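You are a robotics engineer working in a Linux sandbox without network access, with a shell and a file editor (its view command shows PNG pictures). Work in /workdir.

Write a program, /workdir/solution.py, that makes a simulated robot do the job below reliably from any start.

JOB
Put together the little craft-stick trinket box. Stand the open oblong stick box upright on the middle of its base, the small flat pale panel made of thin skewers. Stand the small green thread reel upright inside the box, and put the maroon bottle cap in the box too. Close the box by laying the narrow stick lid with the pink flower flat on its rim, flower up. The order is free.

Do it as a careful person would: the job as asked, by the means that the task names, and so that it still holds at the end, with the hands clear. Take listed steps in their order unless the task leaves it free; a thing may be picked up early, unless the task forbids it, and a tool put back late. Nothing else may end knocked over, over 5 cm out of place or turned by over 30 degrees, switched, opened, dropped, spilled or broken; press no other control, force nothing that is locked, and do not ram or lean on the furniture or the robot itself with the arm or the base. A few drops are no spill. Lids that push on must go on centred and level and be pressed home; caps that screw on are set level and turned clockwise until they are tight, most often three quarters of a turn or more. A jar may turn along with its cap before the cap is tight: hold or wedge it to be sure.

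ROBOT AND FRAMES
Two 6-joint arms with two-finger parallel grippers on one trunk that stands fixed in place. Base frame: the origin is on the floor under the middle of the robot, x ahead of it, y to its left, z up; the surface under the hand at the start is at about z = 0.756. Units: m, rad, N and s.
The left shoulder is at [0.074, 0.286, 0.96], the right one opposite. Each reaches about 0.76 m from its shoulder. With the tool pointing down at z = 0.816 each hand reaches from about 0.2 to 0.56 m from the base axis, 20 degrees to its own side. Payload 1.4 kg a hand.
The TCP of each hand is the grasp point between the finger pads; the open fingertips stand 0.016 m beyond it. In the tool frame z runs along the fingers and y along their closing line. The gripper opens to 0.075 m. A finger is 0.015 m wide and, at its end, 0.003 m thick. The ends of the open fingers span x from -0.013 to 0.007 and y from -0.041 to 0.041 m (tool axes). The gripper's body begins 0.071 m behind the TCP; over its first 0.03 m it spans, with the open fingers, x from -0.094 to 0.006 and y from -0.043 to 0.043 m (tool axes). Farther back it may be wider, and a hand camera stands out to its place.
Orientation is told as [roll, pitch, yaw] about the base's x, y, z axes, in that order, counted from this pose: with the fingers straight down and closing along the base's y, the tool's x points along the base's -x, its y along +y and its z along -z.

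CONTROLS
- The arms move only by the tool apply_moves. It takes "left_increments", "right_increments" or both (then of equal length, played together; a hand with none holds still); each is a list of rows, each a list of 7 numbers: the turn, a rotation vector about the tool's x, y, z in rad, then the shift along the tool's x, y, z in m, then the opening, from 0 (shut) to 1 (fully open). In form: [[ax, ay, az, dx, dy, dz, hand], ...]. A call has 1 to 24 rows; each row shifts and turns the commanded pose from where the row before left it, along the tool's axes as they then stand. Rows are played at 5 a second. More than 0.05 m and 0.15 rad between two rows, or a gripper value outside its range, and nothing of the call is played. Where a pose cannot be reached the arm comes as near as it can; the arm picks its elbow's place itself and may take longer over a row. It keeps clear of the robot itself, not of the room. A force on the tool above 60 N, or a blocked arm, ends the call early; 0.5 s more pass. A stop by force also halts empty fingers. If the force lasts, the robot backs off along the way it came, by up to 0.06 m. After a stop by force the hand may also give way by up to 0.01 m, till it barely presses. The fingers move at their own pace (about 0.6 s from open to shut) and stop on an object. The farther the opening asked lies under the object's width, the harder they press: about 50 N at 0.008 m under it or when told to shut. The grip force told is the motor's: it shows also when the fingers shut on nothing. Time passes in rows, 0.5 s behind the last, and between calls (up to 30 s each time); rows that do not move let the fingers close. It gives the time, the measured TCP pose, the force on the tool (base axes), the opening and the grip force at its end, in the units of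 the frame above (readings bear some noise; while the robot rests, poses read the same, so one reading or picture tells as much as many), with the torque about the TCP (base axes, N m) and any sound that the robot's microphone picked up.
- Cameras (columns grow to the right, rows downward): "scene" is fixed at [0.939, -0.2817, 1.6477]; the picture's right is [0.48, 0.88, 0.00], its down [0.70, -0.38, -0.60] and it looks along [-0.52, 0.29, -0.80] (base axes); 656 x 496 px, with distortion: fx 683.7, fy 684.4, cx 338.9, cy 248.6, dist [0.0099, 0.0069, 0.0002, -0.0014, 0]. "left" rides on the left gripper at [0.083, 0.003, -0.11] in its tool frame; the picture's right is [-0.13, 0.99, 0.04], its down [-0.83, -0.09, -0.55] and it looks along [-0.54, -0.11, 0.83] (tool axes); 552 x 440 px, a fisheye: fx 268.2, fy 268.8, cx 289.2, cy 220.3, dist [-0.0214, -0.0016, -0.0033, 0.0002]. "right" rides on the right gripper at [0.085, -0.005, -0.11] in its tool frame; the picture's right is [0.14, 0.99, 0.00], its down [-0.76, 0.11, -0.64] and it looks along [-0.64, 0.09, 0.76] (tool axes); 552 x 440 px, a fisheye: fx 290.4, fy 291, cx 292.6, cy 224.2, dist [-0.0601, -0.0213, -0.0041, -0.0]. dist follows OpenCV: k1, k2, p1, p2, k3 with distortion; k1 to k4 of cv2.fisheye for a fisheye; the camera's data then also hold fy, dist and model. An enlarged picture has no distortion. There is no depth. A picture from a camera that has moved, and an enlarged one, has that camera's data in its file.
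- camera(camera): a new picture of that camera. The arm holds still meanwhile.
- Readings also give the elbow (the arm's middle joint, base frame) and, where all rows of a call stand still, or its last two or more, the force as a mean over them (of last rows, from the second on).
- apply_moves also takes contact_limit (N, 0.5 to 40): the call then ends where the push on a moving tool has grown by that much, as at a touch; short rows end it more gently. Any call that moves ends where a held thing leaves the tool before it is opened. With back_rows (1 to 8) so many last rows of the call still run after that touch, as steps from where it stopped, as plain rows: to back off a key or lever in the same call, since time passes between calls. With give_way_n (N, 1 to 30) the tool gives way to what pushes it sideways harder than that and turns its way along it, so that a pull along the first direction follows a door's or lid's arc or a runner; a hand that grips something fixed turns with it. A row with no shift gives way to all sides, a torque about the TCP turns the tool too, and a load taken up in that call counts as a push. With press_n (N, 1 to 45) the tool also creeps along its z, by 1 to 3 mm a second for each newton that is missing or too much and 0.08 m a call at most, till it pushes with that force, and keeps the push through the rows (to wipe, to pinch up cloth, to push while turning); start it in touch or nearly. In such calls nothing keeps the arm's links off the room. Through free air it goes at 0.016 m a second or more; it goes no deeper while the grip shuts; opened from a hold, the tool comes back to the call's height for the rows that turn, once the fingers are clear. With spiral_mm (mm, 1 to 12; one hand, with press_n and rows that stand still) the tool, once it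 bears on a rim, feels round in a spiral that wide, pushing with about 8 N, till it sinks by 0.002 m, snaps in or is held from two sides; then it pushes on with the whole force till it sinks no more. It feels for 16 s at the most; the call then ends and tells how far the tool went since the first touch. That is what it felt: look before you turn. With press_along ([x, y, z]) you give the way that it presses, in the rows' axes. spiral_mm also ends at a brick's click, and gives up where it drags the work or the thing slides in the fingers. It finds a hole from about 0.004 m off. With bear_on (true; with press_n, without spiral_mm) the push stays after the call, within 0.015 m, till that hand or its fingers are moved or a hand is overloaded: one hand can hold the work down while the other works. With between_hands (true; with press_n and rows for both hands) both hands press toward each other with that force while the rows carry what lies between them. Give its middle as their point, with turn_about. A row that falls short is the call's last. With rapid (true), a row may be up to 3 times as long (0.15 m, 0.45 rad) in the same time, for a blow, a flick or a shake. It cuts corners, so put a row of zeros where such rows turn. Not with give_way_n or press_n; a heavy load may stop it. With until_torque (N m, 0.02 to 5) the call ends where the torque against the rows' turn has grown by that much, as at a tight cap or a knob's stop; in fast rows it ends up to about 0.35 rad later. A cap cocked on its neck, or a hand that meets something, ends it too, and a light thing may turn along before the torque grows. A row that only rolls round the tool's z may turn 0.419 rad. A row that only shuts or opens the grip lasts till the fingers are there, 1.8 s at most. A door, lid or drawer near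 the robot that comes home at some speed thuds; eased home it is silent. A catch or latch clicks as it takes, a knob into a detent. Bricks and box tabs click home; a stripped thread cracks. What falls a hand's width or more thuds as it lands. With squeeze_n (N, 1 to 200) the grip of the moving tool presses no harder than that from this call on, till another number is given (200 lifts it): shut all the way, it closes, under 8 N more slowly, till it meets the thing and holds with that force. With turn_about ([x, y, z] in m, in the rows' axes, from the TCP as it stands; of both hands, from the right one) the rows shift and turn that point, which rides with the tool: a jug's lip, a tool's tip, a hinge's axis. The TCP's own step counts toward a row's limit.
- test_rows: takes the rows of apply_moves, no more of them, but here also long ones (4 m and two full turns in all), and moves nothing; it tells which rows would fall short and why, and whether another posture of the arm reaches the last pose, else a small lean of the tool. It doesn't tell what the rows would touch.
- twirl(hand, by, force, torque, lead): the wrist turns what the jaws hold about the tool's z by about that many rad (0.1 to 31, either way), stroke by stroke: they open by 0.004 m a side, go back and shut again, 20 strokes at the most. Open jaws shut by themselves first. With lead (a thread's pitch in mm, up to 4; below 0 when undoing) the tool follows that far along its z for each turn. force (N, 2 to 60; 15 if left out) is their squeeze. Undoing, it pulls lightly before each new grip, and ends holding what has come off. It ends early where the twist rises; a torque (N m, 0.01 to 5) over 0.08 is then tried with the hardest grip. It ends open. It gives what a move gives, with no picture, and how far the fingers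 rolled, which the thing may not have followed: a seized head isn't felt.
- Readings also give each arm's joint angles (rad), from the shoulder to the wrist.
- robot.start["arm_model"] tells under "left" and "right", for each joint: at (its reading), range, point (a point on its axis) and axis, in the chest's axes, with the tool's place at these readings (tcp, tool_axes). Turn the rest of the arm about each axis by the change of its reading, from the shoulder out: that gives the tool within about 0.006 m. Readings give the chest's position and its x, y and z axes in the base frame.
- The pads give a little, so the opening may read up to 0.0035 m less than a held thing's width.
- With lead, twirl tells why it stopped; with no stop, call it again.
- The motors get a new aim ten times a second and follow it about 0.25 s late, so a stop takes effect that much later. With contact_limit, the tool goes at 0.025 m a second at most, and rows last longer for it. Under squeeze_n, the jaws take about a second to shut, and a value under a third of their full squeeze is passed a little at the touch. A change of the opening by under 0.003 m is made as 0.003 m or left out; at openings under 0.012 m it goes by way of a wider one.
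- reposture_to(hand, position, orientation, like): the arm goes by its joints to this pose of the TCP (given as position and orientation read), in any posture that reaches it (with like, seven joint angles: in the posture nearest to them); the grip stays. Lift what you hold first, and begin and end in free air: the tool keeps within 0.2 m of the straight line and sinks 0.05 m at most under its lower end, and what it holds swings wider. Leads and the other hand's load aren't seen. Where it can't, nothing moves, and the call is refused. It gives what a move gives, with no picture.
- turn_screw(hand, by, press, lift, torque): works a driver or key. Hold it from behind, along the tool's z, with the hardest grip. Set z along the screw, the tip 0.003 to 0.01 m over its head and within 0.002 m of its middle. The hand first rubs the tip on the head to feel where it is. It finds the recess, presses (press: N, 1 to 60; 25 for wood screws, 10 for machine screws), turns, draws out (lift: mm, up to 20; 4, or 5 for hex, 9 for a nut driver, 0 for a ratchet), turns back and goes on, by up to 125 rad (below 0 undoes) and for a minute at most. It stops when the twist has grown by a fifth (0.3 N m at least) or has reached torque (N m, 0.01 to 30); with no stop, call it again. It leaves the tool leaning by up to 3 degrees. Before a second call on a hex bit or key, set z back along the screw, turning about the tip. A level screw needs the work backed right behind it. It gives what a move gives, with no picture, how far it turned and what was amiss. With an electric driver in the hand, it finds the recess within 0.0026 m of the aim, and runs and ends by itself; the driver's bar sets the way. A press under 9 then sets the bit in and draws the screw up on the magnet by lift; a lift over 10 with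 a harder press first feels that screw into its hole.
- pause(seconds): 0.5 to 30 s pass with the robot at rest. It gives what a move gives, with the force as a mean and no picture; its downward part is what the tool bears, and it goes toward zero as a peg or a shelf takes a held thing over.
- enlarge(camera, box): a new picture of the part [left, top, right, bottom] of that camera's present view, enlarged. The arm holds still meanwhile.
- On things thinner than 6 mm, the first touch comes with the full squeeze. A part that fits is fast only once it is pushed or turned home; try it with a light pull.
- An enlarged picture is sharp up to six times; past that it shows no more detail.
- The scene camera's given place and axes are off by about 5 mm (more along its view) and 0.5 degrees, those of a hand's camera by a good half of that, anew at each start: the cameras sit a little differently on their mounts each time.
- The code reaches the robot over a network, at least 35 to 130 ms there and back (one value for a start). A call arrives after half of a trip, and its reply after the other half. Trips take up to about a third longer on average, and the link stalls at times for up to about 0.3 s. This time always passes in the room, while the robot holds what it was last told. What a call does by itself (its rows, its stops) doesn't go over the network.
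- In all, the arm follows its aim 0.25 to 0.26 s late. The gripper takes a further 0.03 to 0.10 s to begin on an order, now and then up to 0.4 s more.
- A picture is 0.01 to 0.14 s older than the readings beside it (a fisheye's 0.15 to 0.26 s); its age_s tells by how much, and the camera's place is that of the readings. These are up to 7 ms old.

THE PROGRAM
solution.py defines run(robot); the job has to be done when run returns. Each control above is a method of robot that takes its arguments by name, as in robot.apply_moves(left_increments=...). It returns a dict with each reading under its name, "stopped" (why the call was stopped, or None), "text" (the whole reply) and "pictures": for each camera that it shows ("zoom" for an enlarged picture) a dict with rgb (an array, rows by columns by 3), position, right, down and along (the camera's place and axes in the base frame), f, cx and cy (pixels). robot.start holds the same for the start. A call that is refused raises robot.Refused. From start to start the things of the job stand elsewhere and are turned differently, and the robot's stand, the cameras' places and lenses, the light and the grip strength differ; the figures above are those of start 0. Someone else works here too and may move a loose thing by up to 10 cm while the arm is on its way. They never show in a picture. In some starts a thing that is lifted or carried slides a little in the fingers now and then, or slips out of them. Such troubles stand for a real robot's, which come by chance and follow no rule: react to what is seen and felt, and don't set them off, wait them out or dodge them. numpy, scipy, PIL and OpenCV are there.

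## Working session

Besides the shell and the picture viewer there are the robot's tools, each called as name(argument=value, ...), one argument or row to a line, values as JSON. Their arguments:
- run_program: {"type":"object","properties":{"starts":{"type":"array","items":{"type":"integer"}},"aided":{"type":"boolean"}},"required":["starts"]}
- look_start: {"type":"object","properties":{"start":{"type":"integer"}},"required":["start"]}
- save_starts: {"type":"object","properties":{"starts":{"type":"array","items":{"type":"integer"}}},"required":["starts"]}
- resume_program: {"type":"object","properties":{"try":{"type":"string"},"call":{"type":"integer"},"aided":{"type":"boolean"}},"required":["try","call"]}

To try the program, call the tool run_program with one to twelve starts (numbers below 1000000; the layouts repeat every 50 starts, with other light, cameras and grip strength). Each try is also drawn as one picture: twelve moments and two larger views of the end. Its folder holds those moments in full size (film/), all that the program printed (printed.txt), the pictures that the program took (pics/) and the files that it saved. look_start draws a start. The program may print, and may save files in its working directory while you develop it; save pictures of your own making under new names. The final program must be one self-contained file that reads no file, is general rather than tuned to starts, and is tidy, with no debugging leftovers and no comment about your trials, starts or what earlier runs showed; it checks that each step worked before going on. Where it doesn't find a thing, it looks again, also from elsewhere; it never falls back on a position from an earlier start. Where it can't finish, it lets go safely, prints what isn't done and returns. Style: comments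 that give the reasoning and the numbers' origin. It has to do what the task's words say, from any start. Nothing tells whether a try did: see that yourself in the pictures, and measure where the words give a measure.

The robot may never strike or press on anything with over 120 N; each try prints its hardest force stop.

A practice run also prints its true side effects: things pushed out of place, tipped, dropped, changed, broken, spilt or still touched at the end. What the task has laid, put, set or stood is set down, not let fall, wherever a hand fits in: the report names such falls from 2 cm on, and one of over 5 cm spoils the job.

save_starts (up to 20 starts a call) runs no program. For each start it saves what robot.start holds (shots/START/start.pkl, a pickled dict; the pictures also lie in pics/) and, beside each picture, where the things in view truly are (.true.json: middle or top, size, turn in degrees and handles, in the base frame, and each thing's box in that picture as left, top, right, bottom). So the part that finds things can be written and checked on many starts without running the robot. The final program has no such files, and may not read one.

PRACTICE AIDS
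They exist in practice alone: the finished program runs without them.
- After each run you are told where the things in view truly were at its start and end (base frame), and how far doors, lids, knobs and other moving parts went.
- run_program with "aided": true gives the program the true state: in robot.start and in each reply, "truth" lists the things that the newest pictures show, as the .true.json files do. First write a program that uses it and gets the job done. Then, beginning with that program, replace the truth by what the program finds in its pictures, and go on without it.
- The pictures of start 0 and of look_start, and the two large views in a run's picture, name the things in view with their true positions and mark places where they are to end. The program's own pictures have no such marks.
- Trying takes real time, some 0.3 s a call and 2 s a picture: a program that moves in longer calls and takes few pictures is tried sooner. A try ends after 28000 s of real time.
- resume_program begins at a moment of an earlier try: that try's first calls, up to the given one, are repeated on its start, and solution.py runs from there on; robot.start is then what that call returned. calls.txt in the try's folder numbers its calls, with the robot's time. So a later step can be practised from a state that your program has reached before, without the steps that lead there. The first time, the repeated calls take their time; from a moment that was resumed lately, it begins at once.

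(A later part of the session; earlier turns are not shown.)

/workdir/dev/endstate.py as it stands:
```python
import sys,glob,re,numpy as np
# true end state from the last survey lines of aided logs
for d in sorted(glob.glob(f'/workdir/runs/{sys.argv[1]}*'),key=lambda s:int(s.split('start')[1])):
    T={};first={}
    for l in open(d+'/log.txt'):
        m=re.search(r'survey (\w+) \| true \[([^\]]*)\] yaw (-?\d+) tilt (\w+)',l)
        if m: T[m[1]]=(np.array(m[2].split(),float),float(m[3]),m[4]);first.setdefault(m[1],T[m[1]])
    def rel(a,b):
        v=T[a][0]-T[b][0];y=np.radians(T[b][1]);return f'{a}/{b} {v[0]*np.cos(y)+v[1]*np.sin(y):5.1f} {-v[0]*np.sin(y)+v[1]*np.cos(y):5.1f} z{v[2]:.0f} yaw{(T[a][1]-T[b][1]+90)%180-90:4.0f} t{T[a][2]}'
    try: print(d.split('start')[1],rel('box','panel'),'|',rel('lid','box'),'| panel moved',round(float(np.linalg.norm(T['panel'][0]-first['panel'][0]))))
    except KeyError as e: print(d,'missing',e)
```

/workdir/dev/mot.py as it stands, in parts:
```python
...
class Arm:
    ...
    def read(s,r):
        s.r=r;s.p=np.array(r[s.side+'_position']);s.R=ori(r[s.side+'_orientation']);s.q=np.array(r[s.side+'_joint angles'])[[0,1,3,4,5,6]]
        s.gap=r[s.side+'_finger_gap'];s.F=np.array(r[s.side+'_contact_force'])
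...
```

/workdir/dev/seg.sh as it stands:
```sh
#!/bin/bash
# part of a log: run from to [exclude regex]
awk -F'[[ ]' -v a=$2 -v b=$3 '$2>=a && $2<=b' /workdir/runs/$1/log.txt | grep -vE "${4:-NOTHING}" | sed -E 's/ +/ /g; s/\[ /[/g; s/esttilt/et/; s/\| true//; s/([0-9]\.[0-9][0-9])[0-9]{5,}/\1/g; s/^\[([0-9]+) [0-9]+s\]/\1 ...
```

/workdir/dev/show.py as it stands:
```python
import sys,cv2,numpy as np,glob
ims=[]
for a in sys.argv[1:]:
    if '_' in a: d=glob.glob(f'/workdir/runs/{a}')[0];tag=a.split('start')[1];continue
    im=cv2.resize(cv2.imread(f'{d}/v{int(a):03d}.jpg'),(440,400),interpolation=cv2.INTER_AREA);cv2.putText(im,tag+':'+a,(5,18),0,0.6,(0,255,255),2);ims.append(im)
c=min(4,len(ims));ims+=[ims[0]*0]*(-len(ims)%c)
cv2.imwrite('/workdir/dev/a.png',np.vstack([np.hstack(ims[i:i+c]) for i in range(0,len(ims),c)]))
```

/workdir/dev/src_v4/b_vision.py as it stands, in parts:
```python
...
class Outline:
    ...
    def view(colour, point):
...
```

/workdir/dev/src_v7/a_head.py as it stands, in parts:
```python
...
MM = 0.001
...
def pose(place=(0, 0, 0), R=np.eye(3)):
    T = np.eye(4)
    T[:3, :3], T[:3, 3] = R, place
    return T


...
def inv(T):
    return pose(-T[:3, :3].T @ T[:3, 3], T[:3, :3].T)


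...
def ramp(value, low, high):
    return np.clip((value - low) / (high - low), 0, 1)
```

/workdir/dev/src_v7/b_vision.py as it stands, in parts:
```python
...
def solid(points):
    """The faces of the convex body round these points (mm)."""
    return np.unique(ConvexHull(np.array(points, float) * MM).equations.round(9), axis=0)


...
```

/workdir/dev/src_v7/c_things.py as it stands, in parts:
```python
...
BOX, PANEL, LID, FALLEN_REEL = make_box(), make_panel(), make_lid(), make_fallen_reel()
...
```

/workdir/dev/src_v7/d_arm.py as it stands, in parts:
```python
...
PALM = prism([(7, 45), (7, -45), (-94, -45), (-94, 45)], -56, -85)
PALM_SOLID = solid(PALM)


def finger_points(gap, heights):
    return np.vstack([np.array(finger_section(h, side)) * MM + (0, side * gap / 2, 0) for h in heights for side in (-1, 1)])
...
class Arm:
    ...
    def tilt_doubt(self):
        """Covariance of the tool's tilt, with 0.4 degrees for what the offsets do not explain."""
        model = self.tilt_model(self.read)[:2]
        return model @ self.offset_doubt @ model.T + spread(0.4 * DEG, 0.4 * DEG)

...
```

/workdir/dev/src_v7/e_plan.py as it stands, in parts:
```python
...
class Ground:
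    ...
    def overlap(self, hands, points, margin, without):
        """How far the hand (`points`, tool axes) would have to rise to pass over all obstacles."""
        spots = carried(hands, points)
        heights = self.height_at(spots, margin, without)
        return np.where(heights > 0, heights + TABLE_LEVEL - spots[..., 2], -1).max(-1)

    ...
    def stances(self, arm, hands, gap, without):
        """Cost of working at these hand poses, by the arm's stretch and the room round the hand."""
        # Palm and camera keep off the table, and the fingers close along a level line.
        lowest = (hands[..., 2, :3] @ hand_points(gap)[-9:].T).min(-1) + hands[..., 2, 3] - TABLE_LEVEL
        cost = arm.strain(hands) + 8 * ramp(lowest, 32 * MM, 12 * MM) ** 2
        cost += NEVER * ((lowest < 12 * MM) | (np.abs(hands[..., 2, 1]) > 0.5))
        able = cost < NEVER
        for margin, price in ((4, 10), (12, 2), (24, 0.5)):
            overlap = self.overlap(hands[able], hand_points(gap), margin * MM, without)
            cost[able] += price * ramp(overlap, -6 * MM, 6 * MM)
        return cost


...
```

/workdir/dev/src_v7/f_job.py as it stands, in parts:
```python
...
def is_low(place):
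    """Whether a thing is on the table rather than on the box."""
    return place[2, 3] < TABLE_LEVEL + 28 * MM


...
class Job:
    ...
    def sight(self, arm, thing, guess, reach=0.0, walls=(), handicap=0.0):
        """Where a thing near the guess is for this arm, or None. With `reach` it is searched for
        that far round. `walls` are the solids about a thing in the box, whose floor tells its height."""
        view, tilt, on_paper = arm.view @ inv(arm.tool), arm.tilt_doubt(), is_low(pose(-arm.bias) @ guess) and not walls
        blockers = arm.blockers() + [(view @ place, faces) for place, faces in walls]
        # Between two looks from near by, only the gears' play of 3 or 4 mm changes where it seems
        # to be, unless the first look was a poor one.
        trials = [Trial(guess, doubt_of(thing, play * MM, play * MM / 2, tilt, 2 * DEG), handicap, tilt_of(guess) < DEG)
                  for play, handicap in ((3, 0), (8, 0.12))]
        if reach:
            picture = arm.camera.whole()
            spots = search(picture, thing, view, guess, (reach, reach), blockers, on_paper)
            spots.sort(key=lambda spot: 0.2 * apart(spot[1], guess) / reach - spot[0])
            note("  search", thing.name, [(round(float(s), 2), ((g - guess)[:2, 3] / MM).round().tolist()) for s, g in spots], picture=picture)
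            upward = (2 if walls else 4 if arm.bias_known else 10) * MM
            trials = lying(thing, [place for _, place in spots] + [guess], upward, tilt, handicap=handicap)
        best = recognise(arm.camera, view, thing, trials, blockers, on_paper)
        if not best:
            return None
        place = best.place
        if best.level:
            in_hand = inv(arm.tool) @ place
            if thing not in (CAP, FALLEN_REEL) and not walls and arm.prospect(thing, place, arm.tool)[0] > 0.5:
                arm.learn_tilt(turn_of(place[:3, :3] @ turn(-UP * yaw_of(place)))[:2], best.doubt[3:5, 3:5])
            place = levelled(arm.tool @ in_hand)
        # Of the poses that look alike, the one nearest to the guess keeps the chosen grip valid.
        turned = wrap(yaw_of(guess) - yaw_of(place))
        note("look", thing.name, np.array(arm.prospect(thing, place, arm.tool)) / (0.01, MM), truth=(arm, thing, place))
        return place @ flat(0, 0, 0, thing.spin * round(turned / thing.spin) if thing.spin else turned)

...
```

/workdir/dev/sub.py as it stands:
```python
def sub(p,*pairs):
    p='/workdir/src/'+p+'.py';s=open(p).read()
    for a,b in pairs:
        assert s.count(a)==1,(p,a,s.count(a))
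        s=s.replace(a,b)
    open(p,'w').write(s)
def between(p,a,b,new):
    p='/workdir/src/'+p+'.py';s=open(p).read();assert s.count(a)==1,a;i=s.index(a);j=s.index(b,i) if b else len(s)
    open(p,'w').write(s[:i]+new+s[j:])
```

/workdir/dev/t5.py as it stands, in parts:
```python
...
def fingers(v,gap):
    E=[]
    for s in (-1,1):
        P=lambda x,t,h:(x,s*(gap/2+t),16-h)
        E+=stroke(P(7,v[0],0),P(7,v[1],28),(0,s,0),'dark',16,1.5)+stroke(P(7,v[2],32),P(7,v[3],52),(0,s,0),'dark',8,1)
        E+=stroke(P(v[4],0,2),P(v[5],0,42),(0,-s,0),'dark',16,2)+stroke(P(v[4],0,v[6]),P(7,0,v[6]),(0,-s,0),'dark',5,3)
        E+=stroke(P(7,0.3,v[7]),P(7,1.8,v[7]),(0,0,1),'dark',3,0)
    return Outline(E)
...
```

```bash
cd /workdir; dev/seg.sh 037_start151 255 430 "fit |calibrate" 170 | cut -c1-190 | head -120
```

```text
255 look box [62.2 1.8]  [456.4 -87.8 761. ] yaw -178 tilt 0 err [5.1 9.7 -2.8] et 0.0
256 hold reel 30.3 -0.12  [438. -87. 819.] yaw -16 tilt 1 err [4.9 9.8 -2.7] et 1.7
256 miss [4.1 -1.1 -43.1 -1.7 -1.1 -0.2] press 9.4 stalls 0 lead [5.3 -9.6 40.6 -20.9 -5. -0.6] margins [15.1 30.3]
258 look box [62.2 1.8]  [456.4 -87.8 761. ] yaw -178 tilt 0 err [6.2 10. -2.3] et 0.0
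259 hold reel 30.3 -0.12  [437. -86. 818.] yaw -16 tilt 1 err [6. 10.5 -1.9] et 1.9
259 miss [5.1 -2.6 -42.4 -1.9 -1.2 -0.2] press 11.0 stalls 0 lead [7.6 -13.1 47.2 -28.2 -3.7 1.6] margins [14.6 29.8]
261 look box [61.6 1.8]  [456.4 -87.8 761. ] yaw -178 tilt 0 err [6.3 10.3 -2.6] et 0.0
262 hold reel 30.3 -0.12  [440. -87. 816.] yaw -16 tilt 1 err [5.9 10.5 -2.7] et 1.7
262 miss [2.3 -1.3 -39.9 -1.5 -0.8 -0.4] press 7.3 stalls 0 lead [7.7 -12.1 32.7 -18.2 -4.6 1.3] margins [15.7 31.2]
264 look box [62.2 1.8]  [456.4 -87.8 761. ] yaw -178 tilt 0 err [6.3 10.1 -2.2] et 0.0
265 hold reel 30.3 -0.12  [440. -87. 816.] yaw -16 tilt 1 err [6.5 9.9 -2.5] et 1.7
265 miss [1.7 -0.9 -39.8 -1.4 -0.7 -0.4] press 8.0 stalls 0 lead [8.2 -13.7 36.3 -24.8 -5. 1.3] margins [15.4 31.2]
267 look box [62.2 1.8]  [456.4 -87.8 761. ] yaw -178 tilt 0 err [6.3 10.2 -2.4] et 0.0
268 hold reel 30.3 -0.12  [440. -87. 816.] yaw -16 tilt 1 err [6.7 9.8 -2.4] et 1.7
268 miss [1.5 -0.7 -40. -1.3 -0.7 -0.4] press 8.0 stalls 0 lead [8.4 -15.1 39.4 -28.8 -5.1 1.1] margins [15.2 31.1]
270 look box [55.5 1.9]  [456.4 -87.8 761. ] yaw -178 tilt 0 err [6.5 9.9 -2.3] et 0.0
271 hold reel 30.3 -0.12  [442. -87. 804.] yaw -16 tilt 1 err [7. 9.8 -2. ] et 2.1
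271 miss [-0.6 -1. -28.4 -0.7 0.2 -0.3] press 0.3 stalls 0 lead [6.8 -32.7 44.1 -26.9 -1.8 10.9] margins [21.8 36. ]
273 look box [57.3 1.3]  [456.4 -87.8 761. ] yaw -178 tilt 0 err [6.2 9.8 -2.5] et 0.0
274 hold reel 30.3 -0.12  [443. -89. 801.] yaw -17 tilt 1 err [6. 10.1 -2. ] et 2.1
274 miss [-0.9 0.7 -25.5 -0.2 0.3 0.2] press 0.7 stalls 0 lead [6.7 -25.6 31.6 -18.6 5. 5.8] margins [24. 37.8]
276 look box [60.4 1.2]  [456.4 -87.8 761. ] yaw -178 tilt 0 err [5.8 9.2 -2.6] et 0.0
277 hold reel 30.3 0.1  [442. -88. 796.] yaw -16 tilt 2 err [5.5 8.7 -0.8] et 3.5
277 miss [-0.8 0.3 -21.7 0.5 0.3 -0.4] press 0.3 stalls 0 lead [6.3 -22.9 24.8 -13.9 2.4 2.9] margins [26.2 39.1]
279 look box [62.2 1.1]  [456.4 -87.8 761. ] yaw -178 tilt 0 err [5.6 9.8 -3.4] et 0.0
280 hold reel 30.3 -0.12  [443. -89. 793.] yaw -16 tilt 2 err [6.1 8.1 0.3] et 4.0
280 miss [-4.2 2.6 -20.7 0.9 0.7 -0.2] press 3.1 stalls 1 lead [6.1 -20.7 30.3 -13.9 5.8 7.7] margins [27.4 40.5]
282 look box [55.5 1.5]  [456.4 -87.8 761. ] yaw -178 tilt 0 err [5.5 9.4 -3.3] et 0.0
283 hold reel 30.3 -0.12  [436. -83. 792.] yaw -17 tilt 0 err [5.2 9.6 -2.8] et 2.1
283 miss [3.2 -5.5 -16.5 -0.6 -1.1 0.3] press 1.1 stalls 1 lead [5. -22.7 27. -13.1 5.3 4. ] margins [27.7 38.4]
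285 look box [60.4 1.3]  [456.4 -87.8 761. ] yaw -178 tilt 0 err [5.2 8.7 -2.6] et 0.0
286 hold reel 30.3 -0.12  [438. -87. 793.] yaw -17 tilt 1 err [5.2 9.2 -1.2] et 2.5
286 miss [-0.8 -1.7 -18.4 0.3 -0.7 0.3] press 3.2 stalls 1 lead [5.4 -20.1 30.2 -15.4 5.6 2.6] margins [27.4 39.1]
288 look box [62.8 1.2]  [456.4 -87.8 761. ] yaw -178 tilt 0 err [5.5 9.4 -2.7] et 0.0
289 hold reel 30.3 -0.12  [439. -89. 793.] yaw -17 tilt 1 err [4.4 9.1 -1.4] et 2.6
289 miss [0. 1.1 -18.3 0.8 -0.7 0.4] press 4.8 stalls 2 lead [6.2 -19.3 34.8 -22.6 10.9 4.6] margins [27.7 39.6]
291 look box [62.8 1.2]  [456.4 -87.8 761. ] yaw -178 tilt 0 err [5.8 9.4 -2.9] et 0.0
292 hold reel 30.3 -0.12  [439. -90. 792.] yaw -17 tilt 1 err [4.9 10. -1.5] et 2.7
292 miss [-0.2 1.2 -17.4 0.9 -0.7 0.5] press 5.3 stalls 3 lead [6.4 -19.7 37.7 -25. 10. 3. ] margins [28.1 40. ]
292 at seat [-1.2 1.2 -17.4 0.9 -0.7 0.5]  [439. -90. 792.] yaw -17 tilt 1 err [4.9 10. -1.5] et 2.7
293 PRINT Looking again, since something is in the way of the reel.
294 seat cost 2.1 [440. 0. 760.] -90
297 hold reel 30.3 -0.12  [434. -12. 778.] yaw -108 tilt 1 err [4.1 7.2 -1.5] et 3.0
298 hold reel 30.3 -0.12  [434. -12. 778.] yaw -108 tilt 1 err [4.1 7.2 -1.5] et 3.0
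298 miss [-0.1 2.7 -19.9 -0.2 -0.4 0.1] press 3.7 stalls 0 lead [8.7 -0.8 20.8 -13.4 7.7 10.3] margins [73.1 48.3]
300 hold reel 30.3 -0.12  [431. -8. 776.] yaw -108 tilt 2 err [4.1 7. -1.3] et 2.7
300 miss [2.9 -1. -18.1 -0.7 -1. 0.4] press 2.5 stalls 0 lead [9.2 -0.6 15.4 0.4 7.4 7.4] margins [73.9 47.6]
302 hold reel 30.3 -0.12  [432. -8. 776.] yaw -108 tilt 2 err [4.1 6.6 -0.4] et 2.9
302 miss [1.9 -0.6 -19. -0.5 -0.9 0.5] press 3.2 stalls 0 lead [8. -1. 19.4 -17.6 3.8 4.7] margins [73.3 47.5]
304 hold reel 30.3 -0.12  [437. -12. 774.] yaw -107 tilt 1 err [4.2 6.6 -2. ] et 3.7
304 miss [-3.2 3.3 -15.4 0.6 0.3 -0.3] press 4.3 stalls 0 lead [8.6 -0.2 22.1 -4.8 3.9 5.1] margins [76.4 50.8]
306 hold reel 30.3 -0.12  [432. -8. 772.] yaw -107 tilt 1 err [3.9 7. -1.2] et 3.1
306 miss [2.1 -1. -14.2 -0.3 -0.9 -0.2] press 4.3 stalls 0 lead [8.3 -0.4 22.2 -2.8 5.1 11.8] margins [76.4 49.3]
308 hold reel 30.3 -0.12  [433. -9. 766.] yaw -108 tilt 1 err [4.2 6.5 -1.8] et 3.4
308 miss [0.8 0.4 -7.6 0.2 0.2 0.3] press 3.1 stalls 0 lead [9.9 -1.6 17.9 -5.3 4.9 8.1] margins [80.4 52. ]
310 hold reel 30.3 -0.12  [434. -10. 763.] yaw -107 tilt 1 err [4.6 7.4 -1.3] et 3.8
310 miss [-0.5 0.5 -5.1 0.6 0.4 -0.5] press 2.9 stalls 0 lead [8.1 -0.8 16.8 -4.5 4.2 2.3] margins [82.5 53.5]
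312 hold reel 30.3 -0.12  [435. -11. 764.] yaw -107 tilt 1 err [5.1 7.4 -2.1] et 4.0
312 miss [-2.1 1.5 -5.4 0.9 0.7 -0.4] press 5.9 stalls 1 lead [8.1 -1.2 29.7 -15.9 4. 8.8] margins [82.5 53.8]
314 hold reel 30.3 -0.12  [435. -10. 762.] yaw -108 tilt 1 err [4.6 6.9 -1.6] et 4.0
314 miss [-1.6 1. -3.9 0.8 0.9 0.1] press 5.4 stalls 0 lead [7.9 -1.9 27.5 -12.6 2.7 6.8] margins [83.2 54. ]
316 hold reel 30.3 -0.12  [434. -10. 761.] yaw -107 tilt 1 err [5.3 7.1 -1.6] et 4.2
316 miss [-1.3 0.9 -2.8 1. 0.7 -0.4] press 6.0 stalls 0 lead [7.2 -1.4 30. -15.4 2.1 1. ] margins [84.2 54.6]
318 hold reel 30.3 -0.12  [435. -10. 761.] yaw -107 tilt 1 err [4.7 6.7 -1.8] et 4.2
318 miss [-1.7 1.2 -2.6 1. 0.9 -0.4] press 7.6 stalls 1 lead [7.6 -1.3 37.2 -23.7 2.7 0.7] margins [84.4 54.8]
320 hold reel 30.3 -0.12  [435. -10. 761.] yaw -107 tilt 1 err [4.8 6.5 -1.9] et 4.2
320 miss [-1.8 1.4 -2.5 1. 0.9 -0.4] press 9.3 stalls 2 lead [7.8 -2.4 45.1 -31.7 2.7 0.9] margins [84.3 54.8]
322 hold reel 30.3 -0.12  [435. -11. 761.] yaw -107 tilt 0 err [4.9 7.2 -2.2] et 4.7
322 miss [-1.8 1.7 -2.3 1.4 1.2 -0.3] press 5.6 stalls 3 lead [7.2 3.9 28.3 -14.7 -0.1 13.7] margins [86.4 55.8]
322 at seat [-1.8 1.7 -2.3 1.4 1.2 -0.3]  [435. -11. 761.] yaw -107 tilt 0 err [4.9 7.2 -2.2] et 4.7
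324 opened 34.5 of 34.3
342 survey panel  [534.6 30.9 761. ] yaw -108 tilt 0 err [5.5 10.6 -1. ] et 0.0
342 survey box  [456.4 -87.8 761. ] yaw -178 tilt 0 err [6.6 10. -1. ] et 0.0
342 survey lid  [431.7 -230.2 761. ] yaw 94 tilt 0 err [4.2 9.6 -1. ] et 0.0
342 survey reel  [432. -10. 761.] yaw -104 tilt 0 err [4.7 9.6 -1. ] et 0.0
344 search box [(1.0, [0.0, 0.0]), (0.32, [61.0, 108.0]), (0.18, [21.0, 107.0])] #206
345 look box [100. 1.]  [456.4 -87.8 761. ] yaw -178 tilt 0 err [3.7 2.2 -0.4] et 0.0
345 bias right [-2.8 -7.8 0.6] shift [0.5 -0.2 -0.4] False
346 search cap [(0.78, [14.0, 2.0]), (0.45, [18.0, -16.0]), (0.37, [28.0, -20.0])] #208
347 look cap [100. 1.]  [475. -87. 770.] yaw -68 tilt 0 err [1.6 2.7 3.2] et 0.0
347 inside cap [-16.4 -1. 12.6] 0 true [-18.6 -0.1 9. ]
347 fill plan: stay 6.9 move 8.9
347 MOVE reel to box right lean 20 gap 0.048 cost 3.6 [-3.6 0. 30.4]
350 search reel [(0.83, [-2.0, 4.0]), (0.29, [-2.0, -6.0]), (0.19, [-8.0, 12.0])] #210
351 look reel [100. 2.1]  [432. -10. 761.] yaw -104 tilt 0 err [-1.2 1.6 1.1] et 0.0
351 bias right [-6. -8. 2.1] shift [-3.1 -0.2 1.6] False
354 look reel [100. 2.1]  [432. -10. 761.] yaw -104 tilt 0 err [-1.2 1.2 1.4] et 0.0
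354 miss [-3.2 -3.6 -55. -0. -0.1 -0.3] press 1.2 stalls 0 lead [0.6 3.6 10.5 -1.7 -5.3 -5. ] margins [56.1 35.8]
356 look reel [100. 2.1]  [432. -10. 761.] yaw -104 tilt 0 err [-1.3 0.9 1.2] et 0.0
356 miss [-2.3 -1.4 -38.7 0.1 0.4 -0.1] press 3.8 stalls 0 lead [0.7 5.2 20.8 -10.3 4.2 -7.6] margins [64.4 39.9]
359 search reel [(0.38, [0.0, 4.0]), (0.16, [10.0, 12.0]), (0.17, [0.0, 18.0])] #217
362 PRINT Looking again, since the reel is no longer there.
372 survey panel  [534.6 30.9 761. ] yaw -108 tilt 0 err [5.6 10.5 -1. ] et 0.0
372 survey box  [456.4 -87.8 761. ] yaw -178 tilt 0 err [6.6 10. -1. ] et 0.0
372 survey lid  [431.7 -230.2 761. ] yaw 94 tilt 0 err [4.2 9.6 -1. ] et 0.0
372 survey reel  [432. -10. 761.] yaw -104 tilt 0 err [4.7 9.5 -1. ] et 0.0
374 search box [(1.0, [2.0, 0.0]), (0.31, [61.0, 108.0]), (0.17, [13.0, 108.0])] #232
375 look box [100. 1.]  [456.4 -87.8 761. ] yaw -178 tilt 0 err [3.8 2. -0.2] et 0.0
375 bias right [-2.8 -8. 0.8] shift [3.2 0. -1.4] False
376 search cap [(0.77, [16.0, 2.0]), (0.43, [16.0, -16.0]), (0.4, [28.0, -18.0])] #234
377 look cap [100. 1.]  [475. -87. 770.] yaw -68 tilt 0 err [1.6 2.5 3.3] et 0.0
377 inside cap [-16.4 -1. 12.5] 0 true [-18.6 -0.1 9. ]
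377 fill plan: stay 7.3 move 9.0
377 MOVE reel to box right lean 20 gap 0.048 cost 4.0 [-3.6 0. 30.4]
380 search reel [(0.78, [-2.0, 4.0]), (0.29, [-2.0, -6.0]), (0.19, [-8.0, 12.0])] #236
381 look reel [100. 2.1]  [432. -10. 761.] yaw -104 tilt 0 err [-1.5 1.3 1.4] et 0.0
381 bias right [-6.2 -8.2 2.4] shift [-3.4 -0.3 1.7] False
383 look reel [100. 2.1]  [432. -10. 761.] yaw -104 tilt 0 err [-1. 1. 1.5] et 0.0
383 miss [-3.5 -1.4 -54.6 0.2 -0.2 -0. ] press -0.0 stalls 0 lead [2.8 5.2 6. -0.4 -10.8 -5.9] margins [56.4 35.7]
385 look reel [100. 2.2]  [432. -10. 761.] yaw -104 tilt 0 err [-1.6 1.8 1.3] et 0.0
385 miss [-1.7 0. -37.1 -0.1 0.2 -0. ] press 1.3 stalls 0 lead [1.4 7.5 11.3 -4.4 -14.1 -7.6] margins [65.6 40.3]
388 search reel [(0.38, [2.0, 2.0]), (0.15, [8.0, 10.0]), (0.17, [0.0, 18.0])] #243
390 PRINT Looking again, since the reel is no longer there.
400 survey panel  [534.6 30.9 761. ] yaw -108 tilt 0 err [5.6 10.5 -1. ] et 0.0
400 survey box  [456.4 -87.8 761. ] yaw -178 tilt 0 err [6.6 10. -1. ] et 0.0
400 survey lid  [431.7 -230.2 761. ] yaw 94 tilt 0 err [4.2 9.6 -1. ] et 0.0
400 survey reel  [432. -10. 761.] yaw -104 tilt 0 err [4.7 9.5 -1. ] et 0.0
402 search box [(0.99, [4.0, 2.0]), (0.28, [61.0, 108.0]), (0.18, [15.0, 110.0])] #258
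403 look box [100. 1.]  [456.4 -87.8 761. ] yaw -178 tilt 0 err [3.8 2.4 -0.2] et 0.0
403 bias right [-2.8 -7.6 0.8] shift [3.4 0.7 -1.6] False
```

```bash
cd /workdir; python dev/endstate.py 037; cat dev/exp9.py; cat dev/build.sh; cat dev/wrap.py
```

```text
128 box/panel   0.6  -1.8 z7 yaw   1 t0 | lid/box  -2.8  -2.8 z46 yaw   1 t0 | panel moved 0
150 box/panel  -1.3   1.7 z7 yaw   0 t0 | lid/box   0.7  -4.2 z45 yaw   1 t0 | panel moved 0
151 box/panel   0.3   0.9 z7 yaw   0 t0 | lid/box  -5.8   3.7 z45 yaw   0 t0 | panel moved 0
152 box/panel  -4.3  -2.6 z7 yaw   1 t0 | lid/box  -0.9  -2.4 z45 yaw  -2 t0 | panel moved 0
153 box/panel  -4.7   5.9 z7 yaw   0 t0 | lid/box  -1.8   0.8 z45 yaw   0 t0 | panel moved 8
154 box/panel  -2.7  -1.0 z7 yaw  -1 t0 | lid/box  -0.4   0.9 z45 yaw  -1 t0 | panel moved 0
155 box/panel  -0.4   0.7 z7 yaw   1 t0 | lid/box  -2.2   0.6 z45 yaw   0 t0 | panel moved 0
156 box/panel   2.1  -4.8 z7 yaw   0 t0 | lid/box  -1.9  -0.7 z46 yaw   0 t0 | panel moved 0
157 box/panel  -2.2  -1.8 z7 yaw  -1 t0 | lid/box  -1.3   0.8 z45 yaw   1 t0 | panel moved 0
158 box/panel  -0.1   1.3 z7 yaw  -1 t0 | lid/box  -1.4   0.9 z45 yaw  -2 t0 | panel moved 0
159 box/panel  -0.9  -1.4 z7 yaw  -2 t0 | lid/box   0.6  -1.8 z45 yaw   1 t0 | panel moved 0
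160 box/panel  -3.1  -3.2 z7 yaw   0 t0 | lid/box  -1.6  -0.5 z45 yaw   0 t0 | panel moved 0
# dev only: lets one thing go on purpose near its goal, to try the recoveries
_lower=Job.lower;_run0=run;DROP={}
def lower(self,arm,aim,end,tight,tolerance):
    if arm.load is DROP.get('thing') and arm.load and end>-0.01:
        DROP.pop('thing');g=DROP['rng'];a=g.uniform(0,6.28) if arm.load is not LID or not SEED else yaw_of(arm.tool@arm.held)+g.choice([0,0,3.14,3.14,1.57,-1.57])+g.normal()*.15;r=g.uniform(*{REEL:(16,30),CAP:(10,30),LID:(12,40),BOX:(15,45)}[arm.load])*MM
        arm.glide([arm.within_reach(pose((k*r*np.cos(a),k*r*np.sin(a),0))@arm.tool) for k in (.5,1)]);arm.set_gap(arm.gap+14*MM)
        note('PRINT Looking DROP',arm.load.name);arm.load=None;arm.rise(.02,.04)
        raise Trouble('dropped on purpose')
    return _lower(self,arm,aim,end,tight,tolerance)
Job.lower=lower
def run(robot):
    DROP['rng']=np.random.default_rng(int(abs(robot.start['left_position'][0])*1e5)+SEED);DROP['thing']=WHICH[DROP['rng'].integers(len(WHICH))]
    _run0(robot)
#!/bin/bash
cd /workdir
cat src/[a-y]_*.py > solution.py
if [ "$1" = final ]; then sed -i '/^ *note(/d' solution.py; else cat dev/dbg.py $1 dev/wrap.py >> solution.py; fi
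python -m py_compile solution.py
import pickle,os,json,time
LOG=dict(n=0,truth={},calls=0,ims=[],robot=None,clock=0,lines=[])
def note(*a,picture=None,items=(),blockers=(),truth=None,places=None,inbox=None,trial=None):
    if places is not None:
        for t,p in places.items(): note('survey',t.name,truth=(None,t,p))
        return
    if inbox is not None and inbox.name in LOG['truth']: a=a+('true',(inv(LOG['truth']['box'])@LOG['truth'][inbox.name])[:3,3]*1e3)
    s=' '.join(str(x) for x in a)
    if picture is not None:
        LOG['n']+=1;s+=f' #{LOG["n"]}'
        if trial: LOG.setdefault('fits',{})[LOG['n']]=dict(data={k:v for k,v in picture.data.items() if k!='rgb'},trial=trial,blockers=blockers,args=a,truth=dict(LOG['truth']))
        cv2.imwrite(f'v{LOG["n"]:03d}.jpg',overlay(picture,items,blockers)[...,::-1],[cv2.IMWRITE_JPEG_QUALITY,80])
    if truth is not None and truth[1].name in LOG['truth']:
        arm,th,P=truth;t=LOG['truth'][th.name];s+=f' | true {t[:3,3]*1e3} yaw {yaw_of(t)/DEG:.0f} tilt {LOG.get("tilt",{}).get(th.name)} err {(P[:3,3]-t[:3,3])*1e3} esttilt {tilt_of(P)/DEG:.1f}'
    LOG['lines'].append(f'[{LOG["calls"]} {LOG["clock"]:.0f}s] '+s)
class Spy:
    def __init__(s,robot): s.r=robot;s.start=robot.start;s.Refused=robot.Refused;s.see(robot.start)
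    def see(s,r):
        if r.get('truth'):
            LOG['truth'].update(truths(r['truth']));LOG.setdefault('tilt',{}).update({TN[t['name']][0]:t.get('tilt') for t in r['truth'] if t['name'] in TN and 'centre' in t})
        LOG['clock']=r.get('clock',LOG['clock'])
    def __getattr__(s,name):
        def call(**k):
            r=getattr(s.r,name)(**k);LOG['calls']+=1;s.see(r)
            for p in r.get('pictures',{}).values(): p['call']=LOG['calls'];p['cam']=k.get('camera')
            if name=='apply_moves' and ('short' in r['text'] or r['stopped'] or 'sound' in r['text'].lower()): note('TEXT',r['text'].split('\n')[0][:300],[l for l in r['text'].split('\n') if 'sound' in l.lower()])
            return r
        return call
_run=run
_print=print
def print(*a):
    note('PRINT',*a)
    if not str(a[0]).startswith('Looking'): _print(*a)
def run(robot):
    try: _run(Spy(robot))
    except SystemExit: note('EXIT')
    except Exception:
        import traceback;print('CRASH',' / '.join(traceback.format_exc().split('\n')[-5:]))
    finally: open('log.txt','w').write('\n'.join(LOG['lines'])+'\n');pickle.dump(LOG.get('fits'),open('fits.pkl','wb'))
```

```bash
cd /workdir; grep -n -E "^\[(35[0-9]|36[0-2]|40[5-9]|41[01]) " runs/037_start151/log.txt | grep -E "fit|search|PRINT" | cut -c1-200; python dev/show.py 037_start151 211 214 216 217 218 219
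```

```text
502:[350 314s]   search reel [(0.83, [-2.0, 4.0]), (0.29, [-2.0, -6.0]), (0.19, [-8.0, 12.0])] #210
503:[351 314s]   fit reel 0.0 0.97 [-1.2 -4.2  1.6  0.   0.  -0. ] #211
506:[354 318s]   fit reel 0 1.0 [ 0.  -0.3  0.2  0.1  0.   0. ] #212
509:[356 320s]   fit reel 0 0.73 [-0.  -0.2 -0.2  0.  -0.  -0. ] #213
510:[356 320s]   fit reel 0.12 0.73 [-0.  -0.2 -0.2  0.  -0.  -0. ] #214
513:[358 321s]   fit reel 0 0.55 [ 0.2  0.6 -0.2 -0.  -0.   0. ] #215
514:[358 321s]   fit reel 0.12 0.55 [ 0.2  0.8 -0.3 -0.  -0.   0. ] #216
515:[359 321s]   search reel [(0.38, [0.0, 4.0]), (0.16, [10.0, 12.0]), (0.17, [0.0, 18.0])] #217
516:[360 321s]   fit reel 0.0 0.55 [ 0.2 -3.2 -0.3 -0.  -0.   0. ] #218
517:[361 321s]   fit reel 0.0 0.22 [1.9 0.5 2.8 0.2 0.1 0. ] #219
518:[362 321s]   fit reel 0.0 0.25 [-0.2  1.5  0.6 -0.1  0.  -0. ] #220
519:[362 321s]   fit reel 0.0 0.55 [ 0.2  0.7 -0.2 -0.  -0.   0. ] #221
520:[362 321s]   fit reel 0.15 0.37 [ -0.8  11.2  -8.3 -23.7  -0.1   0. ] #222
521:[362 321s]   fit reel 0.15 0.51 [ -1.9  -2.7  -3.2 -27.9   7.4   0. ] #223
522:[362 321s]   fit reel 0.15 0.53 [  0.6  -8.4   6.  -14.6  -2.5   0. ] #224
523:[362 321s]   fit reel 0.15 0.55 [ 0.2  0.8 -0.2 -0.2 -0.1  0. ] #225
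524:[362 321s] PRINT Looking again, since the reel is no longer there.
583:[405 376s]   fit cap 0.0 0.96 [ 2.5 -1.   3.8 -0.2 -0.3 -0. ] #261
588:[408 391s]   search reel [(0.48, [-2.0, 2.0]), (0.18, [-2.0, 16.0]), (0.17, [112.0, -100.0])] #262
589:[409 391s]   fit reel 0.0 0.57 [ 0.1 -3.9  0.1 -0.  -0.1 -0. ] #263
590:[410 391s]   fit reel 0.0 0.33 [ 1.9  1.3 -0.5 -0.2 -0.5 -0. ] #264
591:[411 391s]   fit reel 0.0 0.06 [ 0.4 -0.2  0.   0.   0.   0. ] #265
592:[411 391s]   fit reel 0.0 0.57 [-1.9 -1.9  0.1 -0.  -0.  -0. ] #266
593:[411 391s]   fit reel 0.15 0.57 [ -0.2  11.9 -12.2 -12.2  -0.5   0. ] #267
594:[411 391s]   fit reel 0.15 0.45 [  0.8  -9.5   7.6 -10.6  -3.2   0. ] #268
595:[411 391s]   fit reel 0.15 0.03 [ 0.5  0.2  0.1 -0.   0.1  0. ] #269
596:[411 391s]   fit reel 0.15 0.6 [-2.   2.9 -3.9 -3.1 -0.4  0. ] #270
597:[411 391s] PRINT Looking again, since the reel is not where it was.
```

View /workdir/dev/a.png

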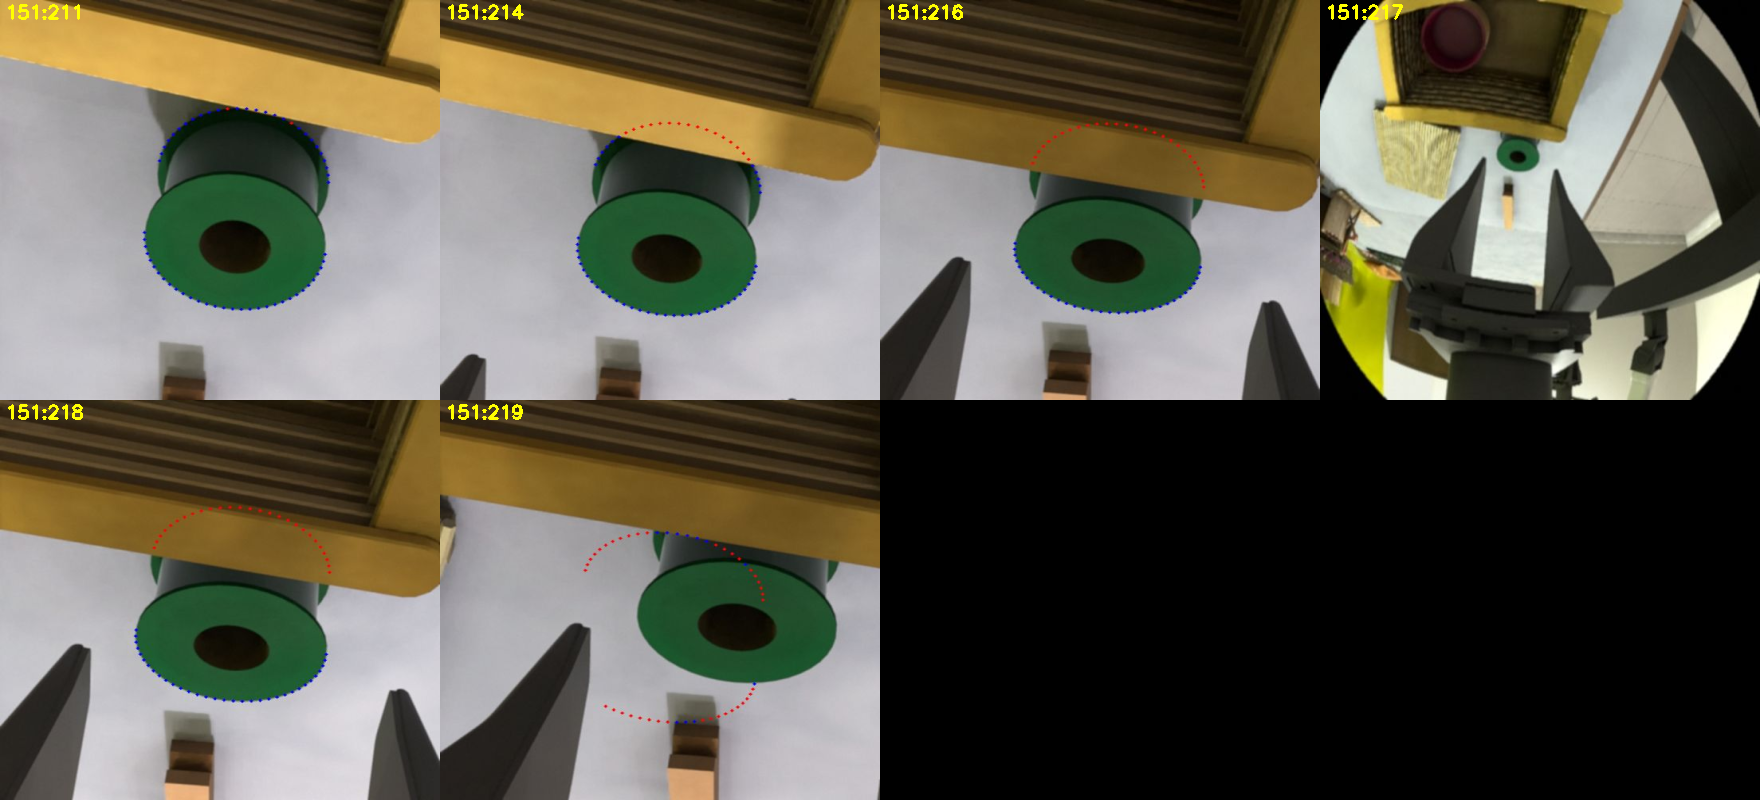

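```bash
cd /workdir; cp -r src dev/src_v8; cat > /tmp/e.py <<'EOF'
exec(open('/workdir/dev/sub.py').read())
sub('f_job',('''        blockers = arm.blockers() + [(view @ place, faces) for place, faces in walls]
        # Between''','''        if on_paper and BOX in self.places and BOX not in (thing, arm.load):
            walls = [(pose(arm.bias) @ self.places[BOX], BOX.solids[0])]
        blockers = arm.blockers() + [(view @ place, faces) for place, faces in walls]
        # Between'''),
('''        view, tilt, on_paper = arm.view @ inv(arm.tool), arm.tilt_doubt(), is_low(pose(-arm.bias) @ guess) and not walls
''','''        view, tilt, inside = arm.view @ inv(arm.tool), arm.tilt_doubt(), bool(walls)
        on_paper = is_low(pose(-arm.bias) @ guess) and not inside
'''),
('(2 if walls else 4','(2 if inside else 4'),
('and not walls and arm.prospect','and not inside and arm.prospect'))
sub('d_arm',('''PALM_SOLID = solid(PALM)
''','''PALM_SOLID = solid(PALM)
# From the camera to the foot of a small thing between the fingers.
SIGHT_LINE = np.linspace((84, 0, -110), (22, 0, 22), 9) * MM
'''))
sub('e_plan',('''            cost[able] += price * ramp(overlap, -6 * MM, 6 * MM)
''','''            cost[able] += price * ramp(overlap, -6 * MM, 6 * MM)
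        cost[able] += 2 * ramp(self.overlap(hands[able], SIGHT_LINE, 4 * MM, without), -5 * MM, 15 * MM)
'''),
("by the arm's stretch and the room round the hand.","by the arm's stretch, the room round the hand and the view."))
EOF
python /tmp/e.py; dev/seg.sh 037_start151 660 700 "fit |calibrate|miss" 170 | cut -c1-190 | head -50
```

```text
661 look lid [80.8 1.5]  [431.7 -230.2 761. ] yaw 94 tilt 0 err [-3.2 -3.9 -3.4] et 0.0
663 look lid [69.8 1.7]  [431.7 -230.2 761. ] yaw 94 tilt 0 err [-3. -3.7 -2.3] et 0.0
665 look lid [58.7 2.2]  [431.7 -230.2 761. ] yaw 94 tilt 0 err [-2.9 -4. -2.2] et 0.0
667 look lid [58.1 2.3]  [431.7 -230.2 761. ] yaw 94 tilt 0 err [-2.5 -4. -2.1] et 0.0
669 look lid [58.1 2.3]  [431.7 -230.2 761. ] yaw 94 tilt 0 err [-2.8 -4.3 -2.3] et 0.0
671 look lid [57.6 2.3]  [431.7 -230.2 761. ] yaw 94 tilt 0 err [-2.5 -4.4 -2.2] et 0.0
673 look lid [58.1 2.3]  [431.7 -230.2 761. ] yaw 94 tilt 0 err [-2.9 -4.2 -2.4] et 0.0
675 look lid [57.6 2.3]  [431.7 -230.2 761. ] yaw 94 tilt 0 err [-2.8 -4.1 -2.6] et 0.0
677 look lid [57.6 2.3]  [431.7 -230.2 761. ] yaw 94 tilt 0 err [-2. -3.2 -2.7] et 0.0
679 look lid [57.6 2.3]  [431.7 -230.2 761. ] yaw 94 tilt 0 err [-2.3 -3.6 -3.2] et 0.0
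681 gap 39.9 expected 37.0
683 hold lid 39.9 -0.12  [437.8 -229.3 779. ] yaw 98 tilt 1 err [-2.6 -5.2 -0.8] et 1.2
683 seat cost 0.5 [0. 0. 43.8] 180
688 PRINT Looking again, since the lid has shifted in the fingers.
689 seat cost 1.8 [480. -80. 760.] -30
695 hold lid 39.6 -0.12  [477.7 -98.2 772. ] yaw -31 tilt 2 err [-3.1 6.4 5.9] et 2.3
696 hold lid 39.6 -0.12  [477.7 -98.2 772. ] yaw -31 tilt 2 err [-3.1 6.4 5.9] et 2.3
698 hold lid 39.6 -0.12  [477.7 -98.2 766. ] yaw -31 tilt 2 err [-2.8 5.2 6.4] et 2.3
700 hold lid 39.6 -0.12  [476.8 -99.2 761. ] yaw -32 tilt 2 err [-3. 7.1 4.3] et 2.6
```

```bash
cd /workdir; grep -n -E "^\[(68[2-9]) " runs/037_start151/log.txt | grep -E "fit|search|PRINT" | cut -c1-200; N=$(grep -E "^\[(68[3-6]) " runs/037_start151/log.txt | grep fit | sed 's/.*#//' | head -4 | tr '\n' ' '); python dev/show.py 037_start151 $N
```

```text
994:[683 607s]   fit lid -0.12 0.71 [-1.4  0.1 -1.  -3.3  0.7 -2.2] #454
995:[683 607s]   fit lid -0.04 0.68 [-2.   0.  -0.6 -3.5  0.3 -2.1] #455
996:[683 607s]   fit lid 0.1 0.67 [-4.5 -0.3 -5.2 -3.3 -0.3 -1.9] #456
999:[685 612s]   fit lid -0.12 0.38 [ 0.  0. -0. -0.  0.  0.] #457
1000:[685 612s]   fit lid 0.1 0.59 [ 0.9 -0.1  0.4 -0.2  2.7  0.1] #458
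1001:[685 612s]   fit lid 0.1 0.39 [-2.3  0.4 -1.6  0.3  3.4  0.1] #459
1002:[685 612s]   fit lid 0.1 0.46 [ 4.2 -0.2  2.8 -0.3  1.9  0.1] #460
1003:[685 612s]   fit lid 0.1 0.36 [-1.1  0.1 -0.  -0.1 10.3  0.1] #461
1004:[686 612s]   fit lid 0.1 0.48 [-4.6 -0.4 -3.4 -0.6  3.8  1.4] #462
1005:[686 612s]   fit lid 0.1 0.51 [ 0.4 -0.2  0.2 -0.8  3.   0.8] #463
1006:[686 612s]   fit lid 0.1 0.49 [-4.7  0.5 -3.4  1.5 -8.4  0.8] #464
1007:[687 612s]   fit lid 0.1 0.5 [ 2.4  0.   0.4 -0.7  6.6  0.2] #465
1008:[688 612s]   fit lid 0.1 0.31 [-1.5 -0.5 -1.5 -1.8 -3.2  1.9] #466
1009:[688 612s] PRINT Looking again, since the lid has shifted in the fingers.
```

View /workdir/dev/a.png

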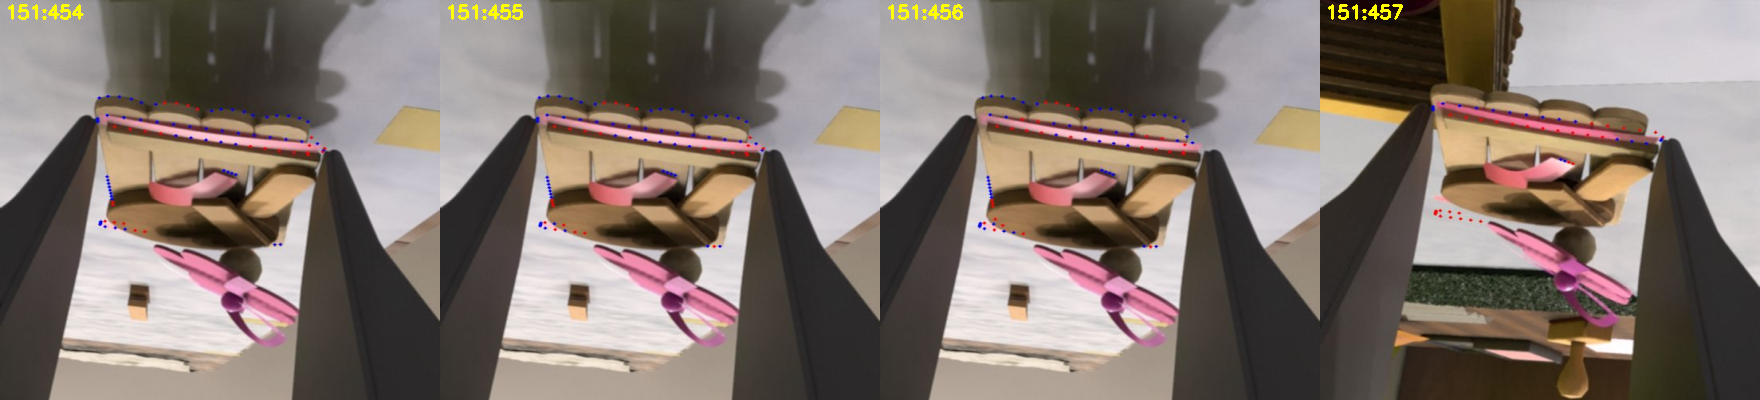

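```bash
cd /workdir; dev/build.sh && echo ok
```

```text
ok
```

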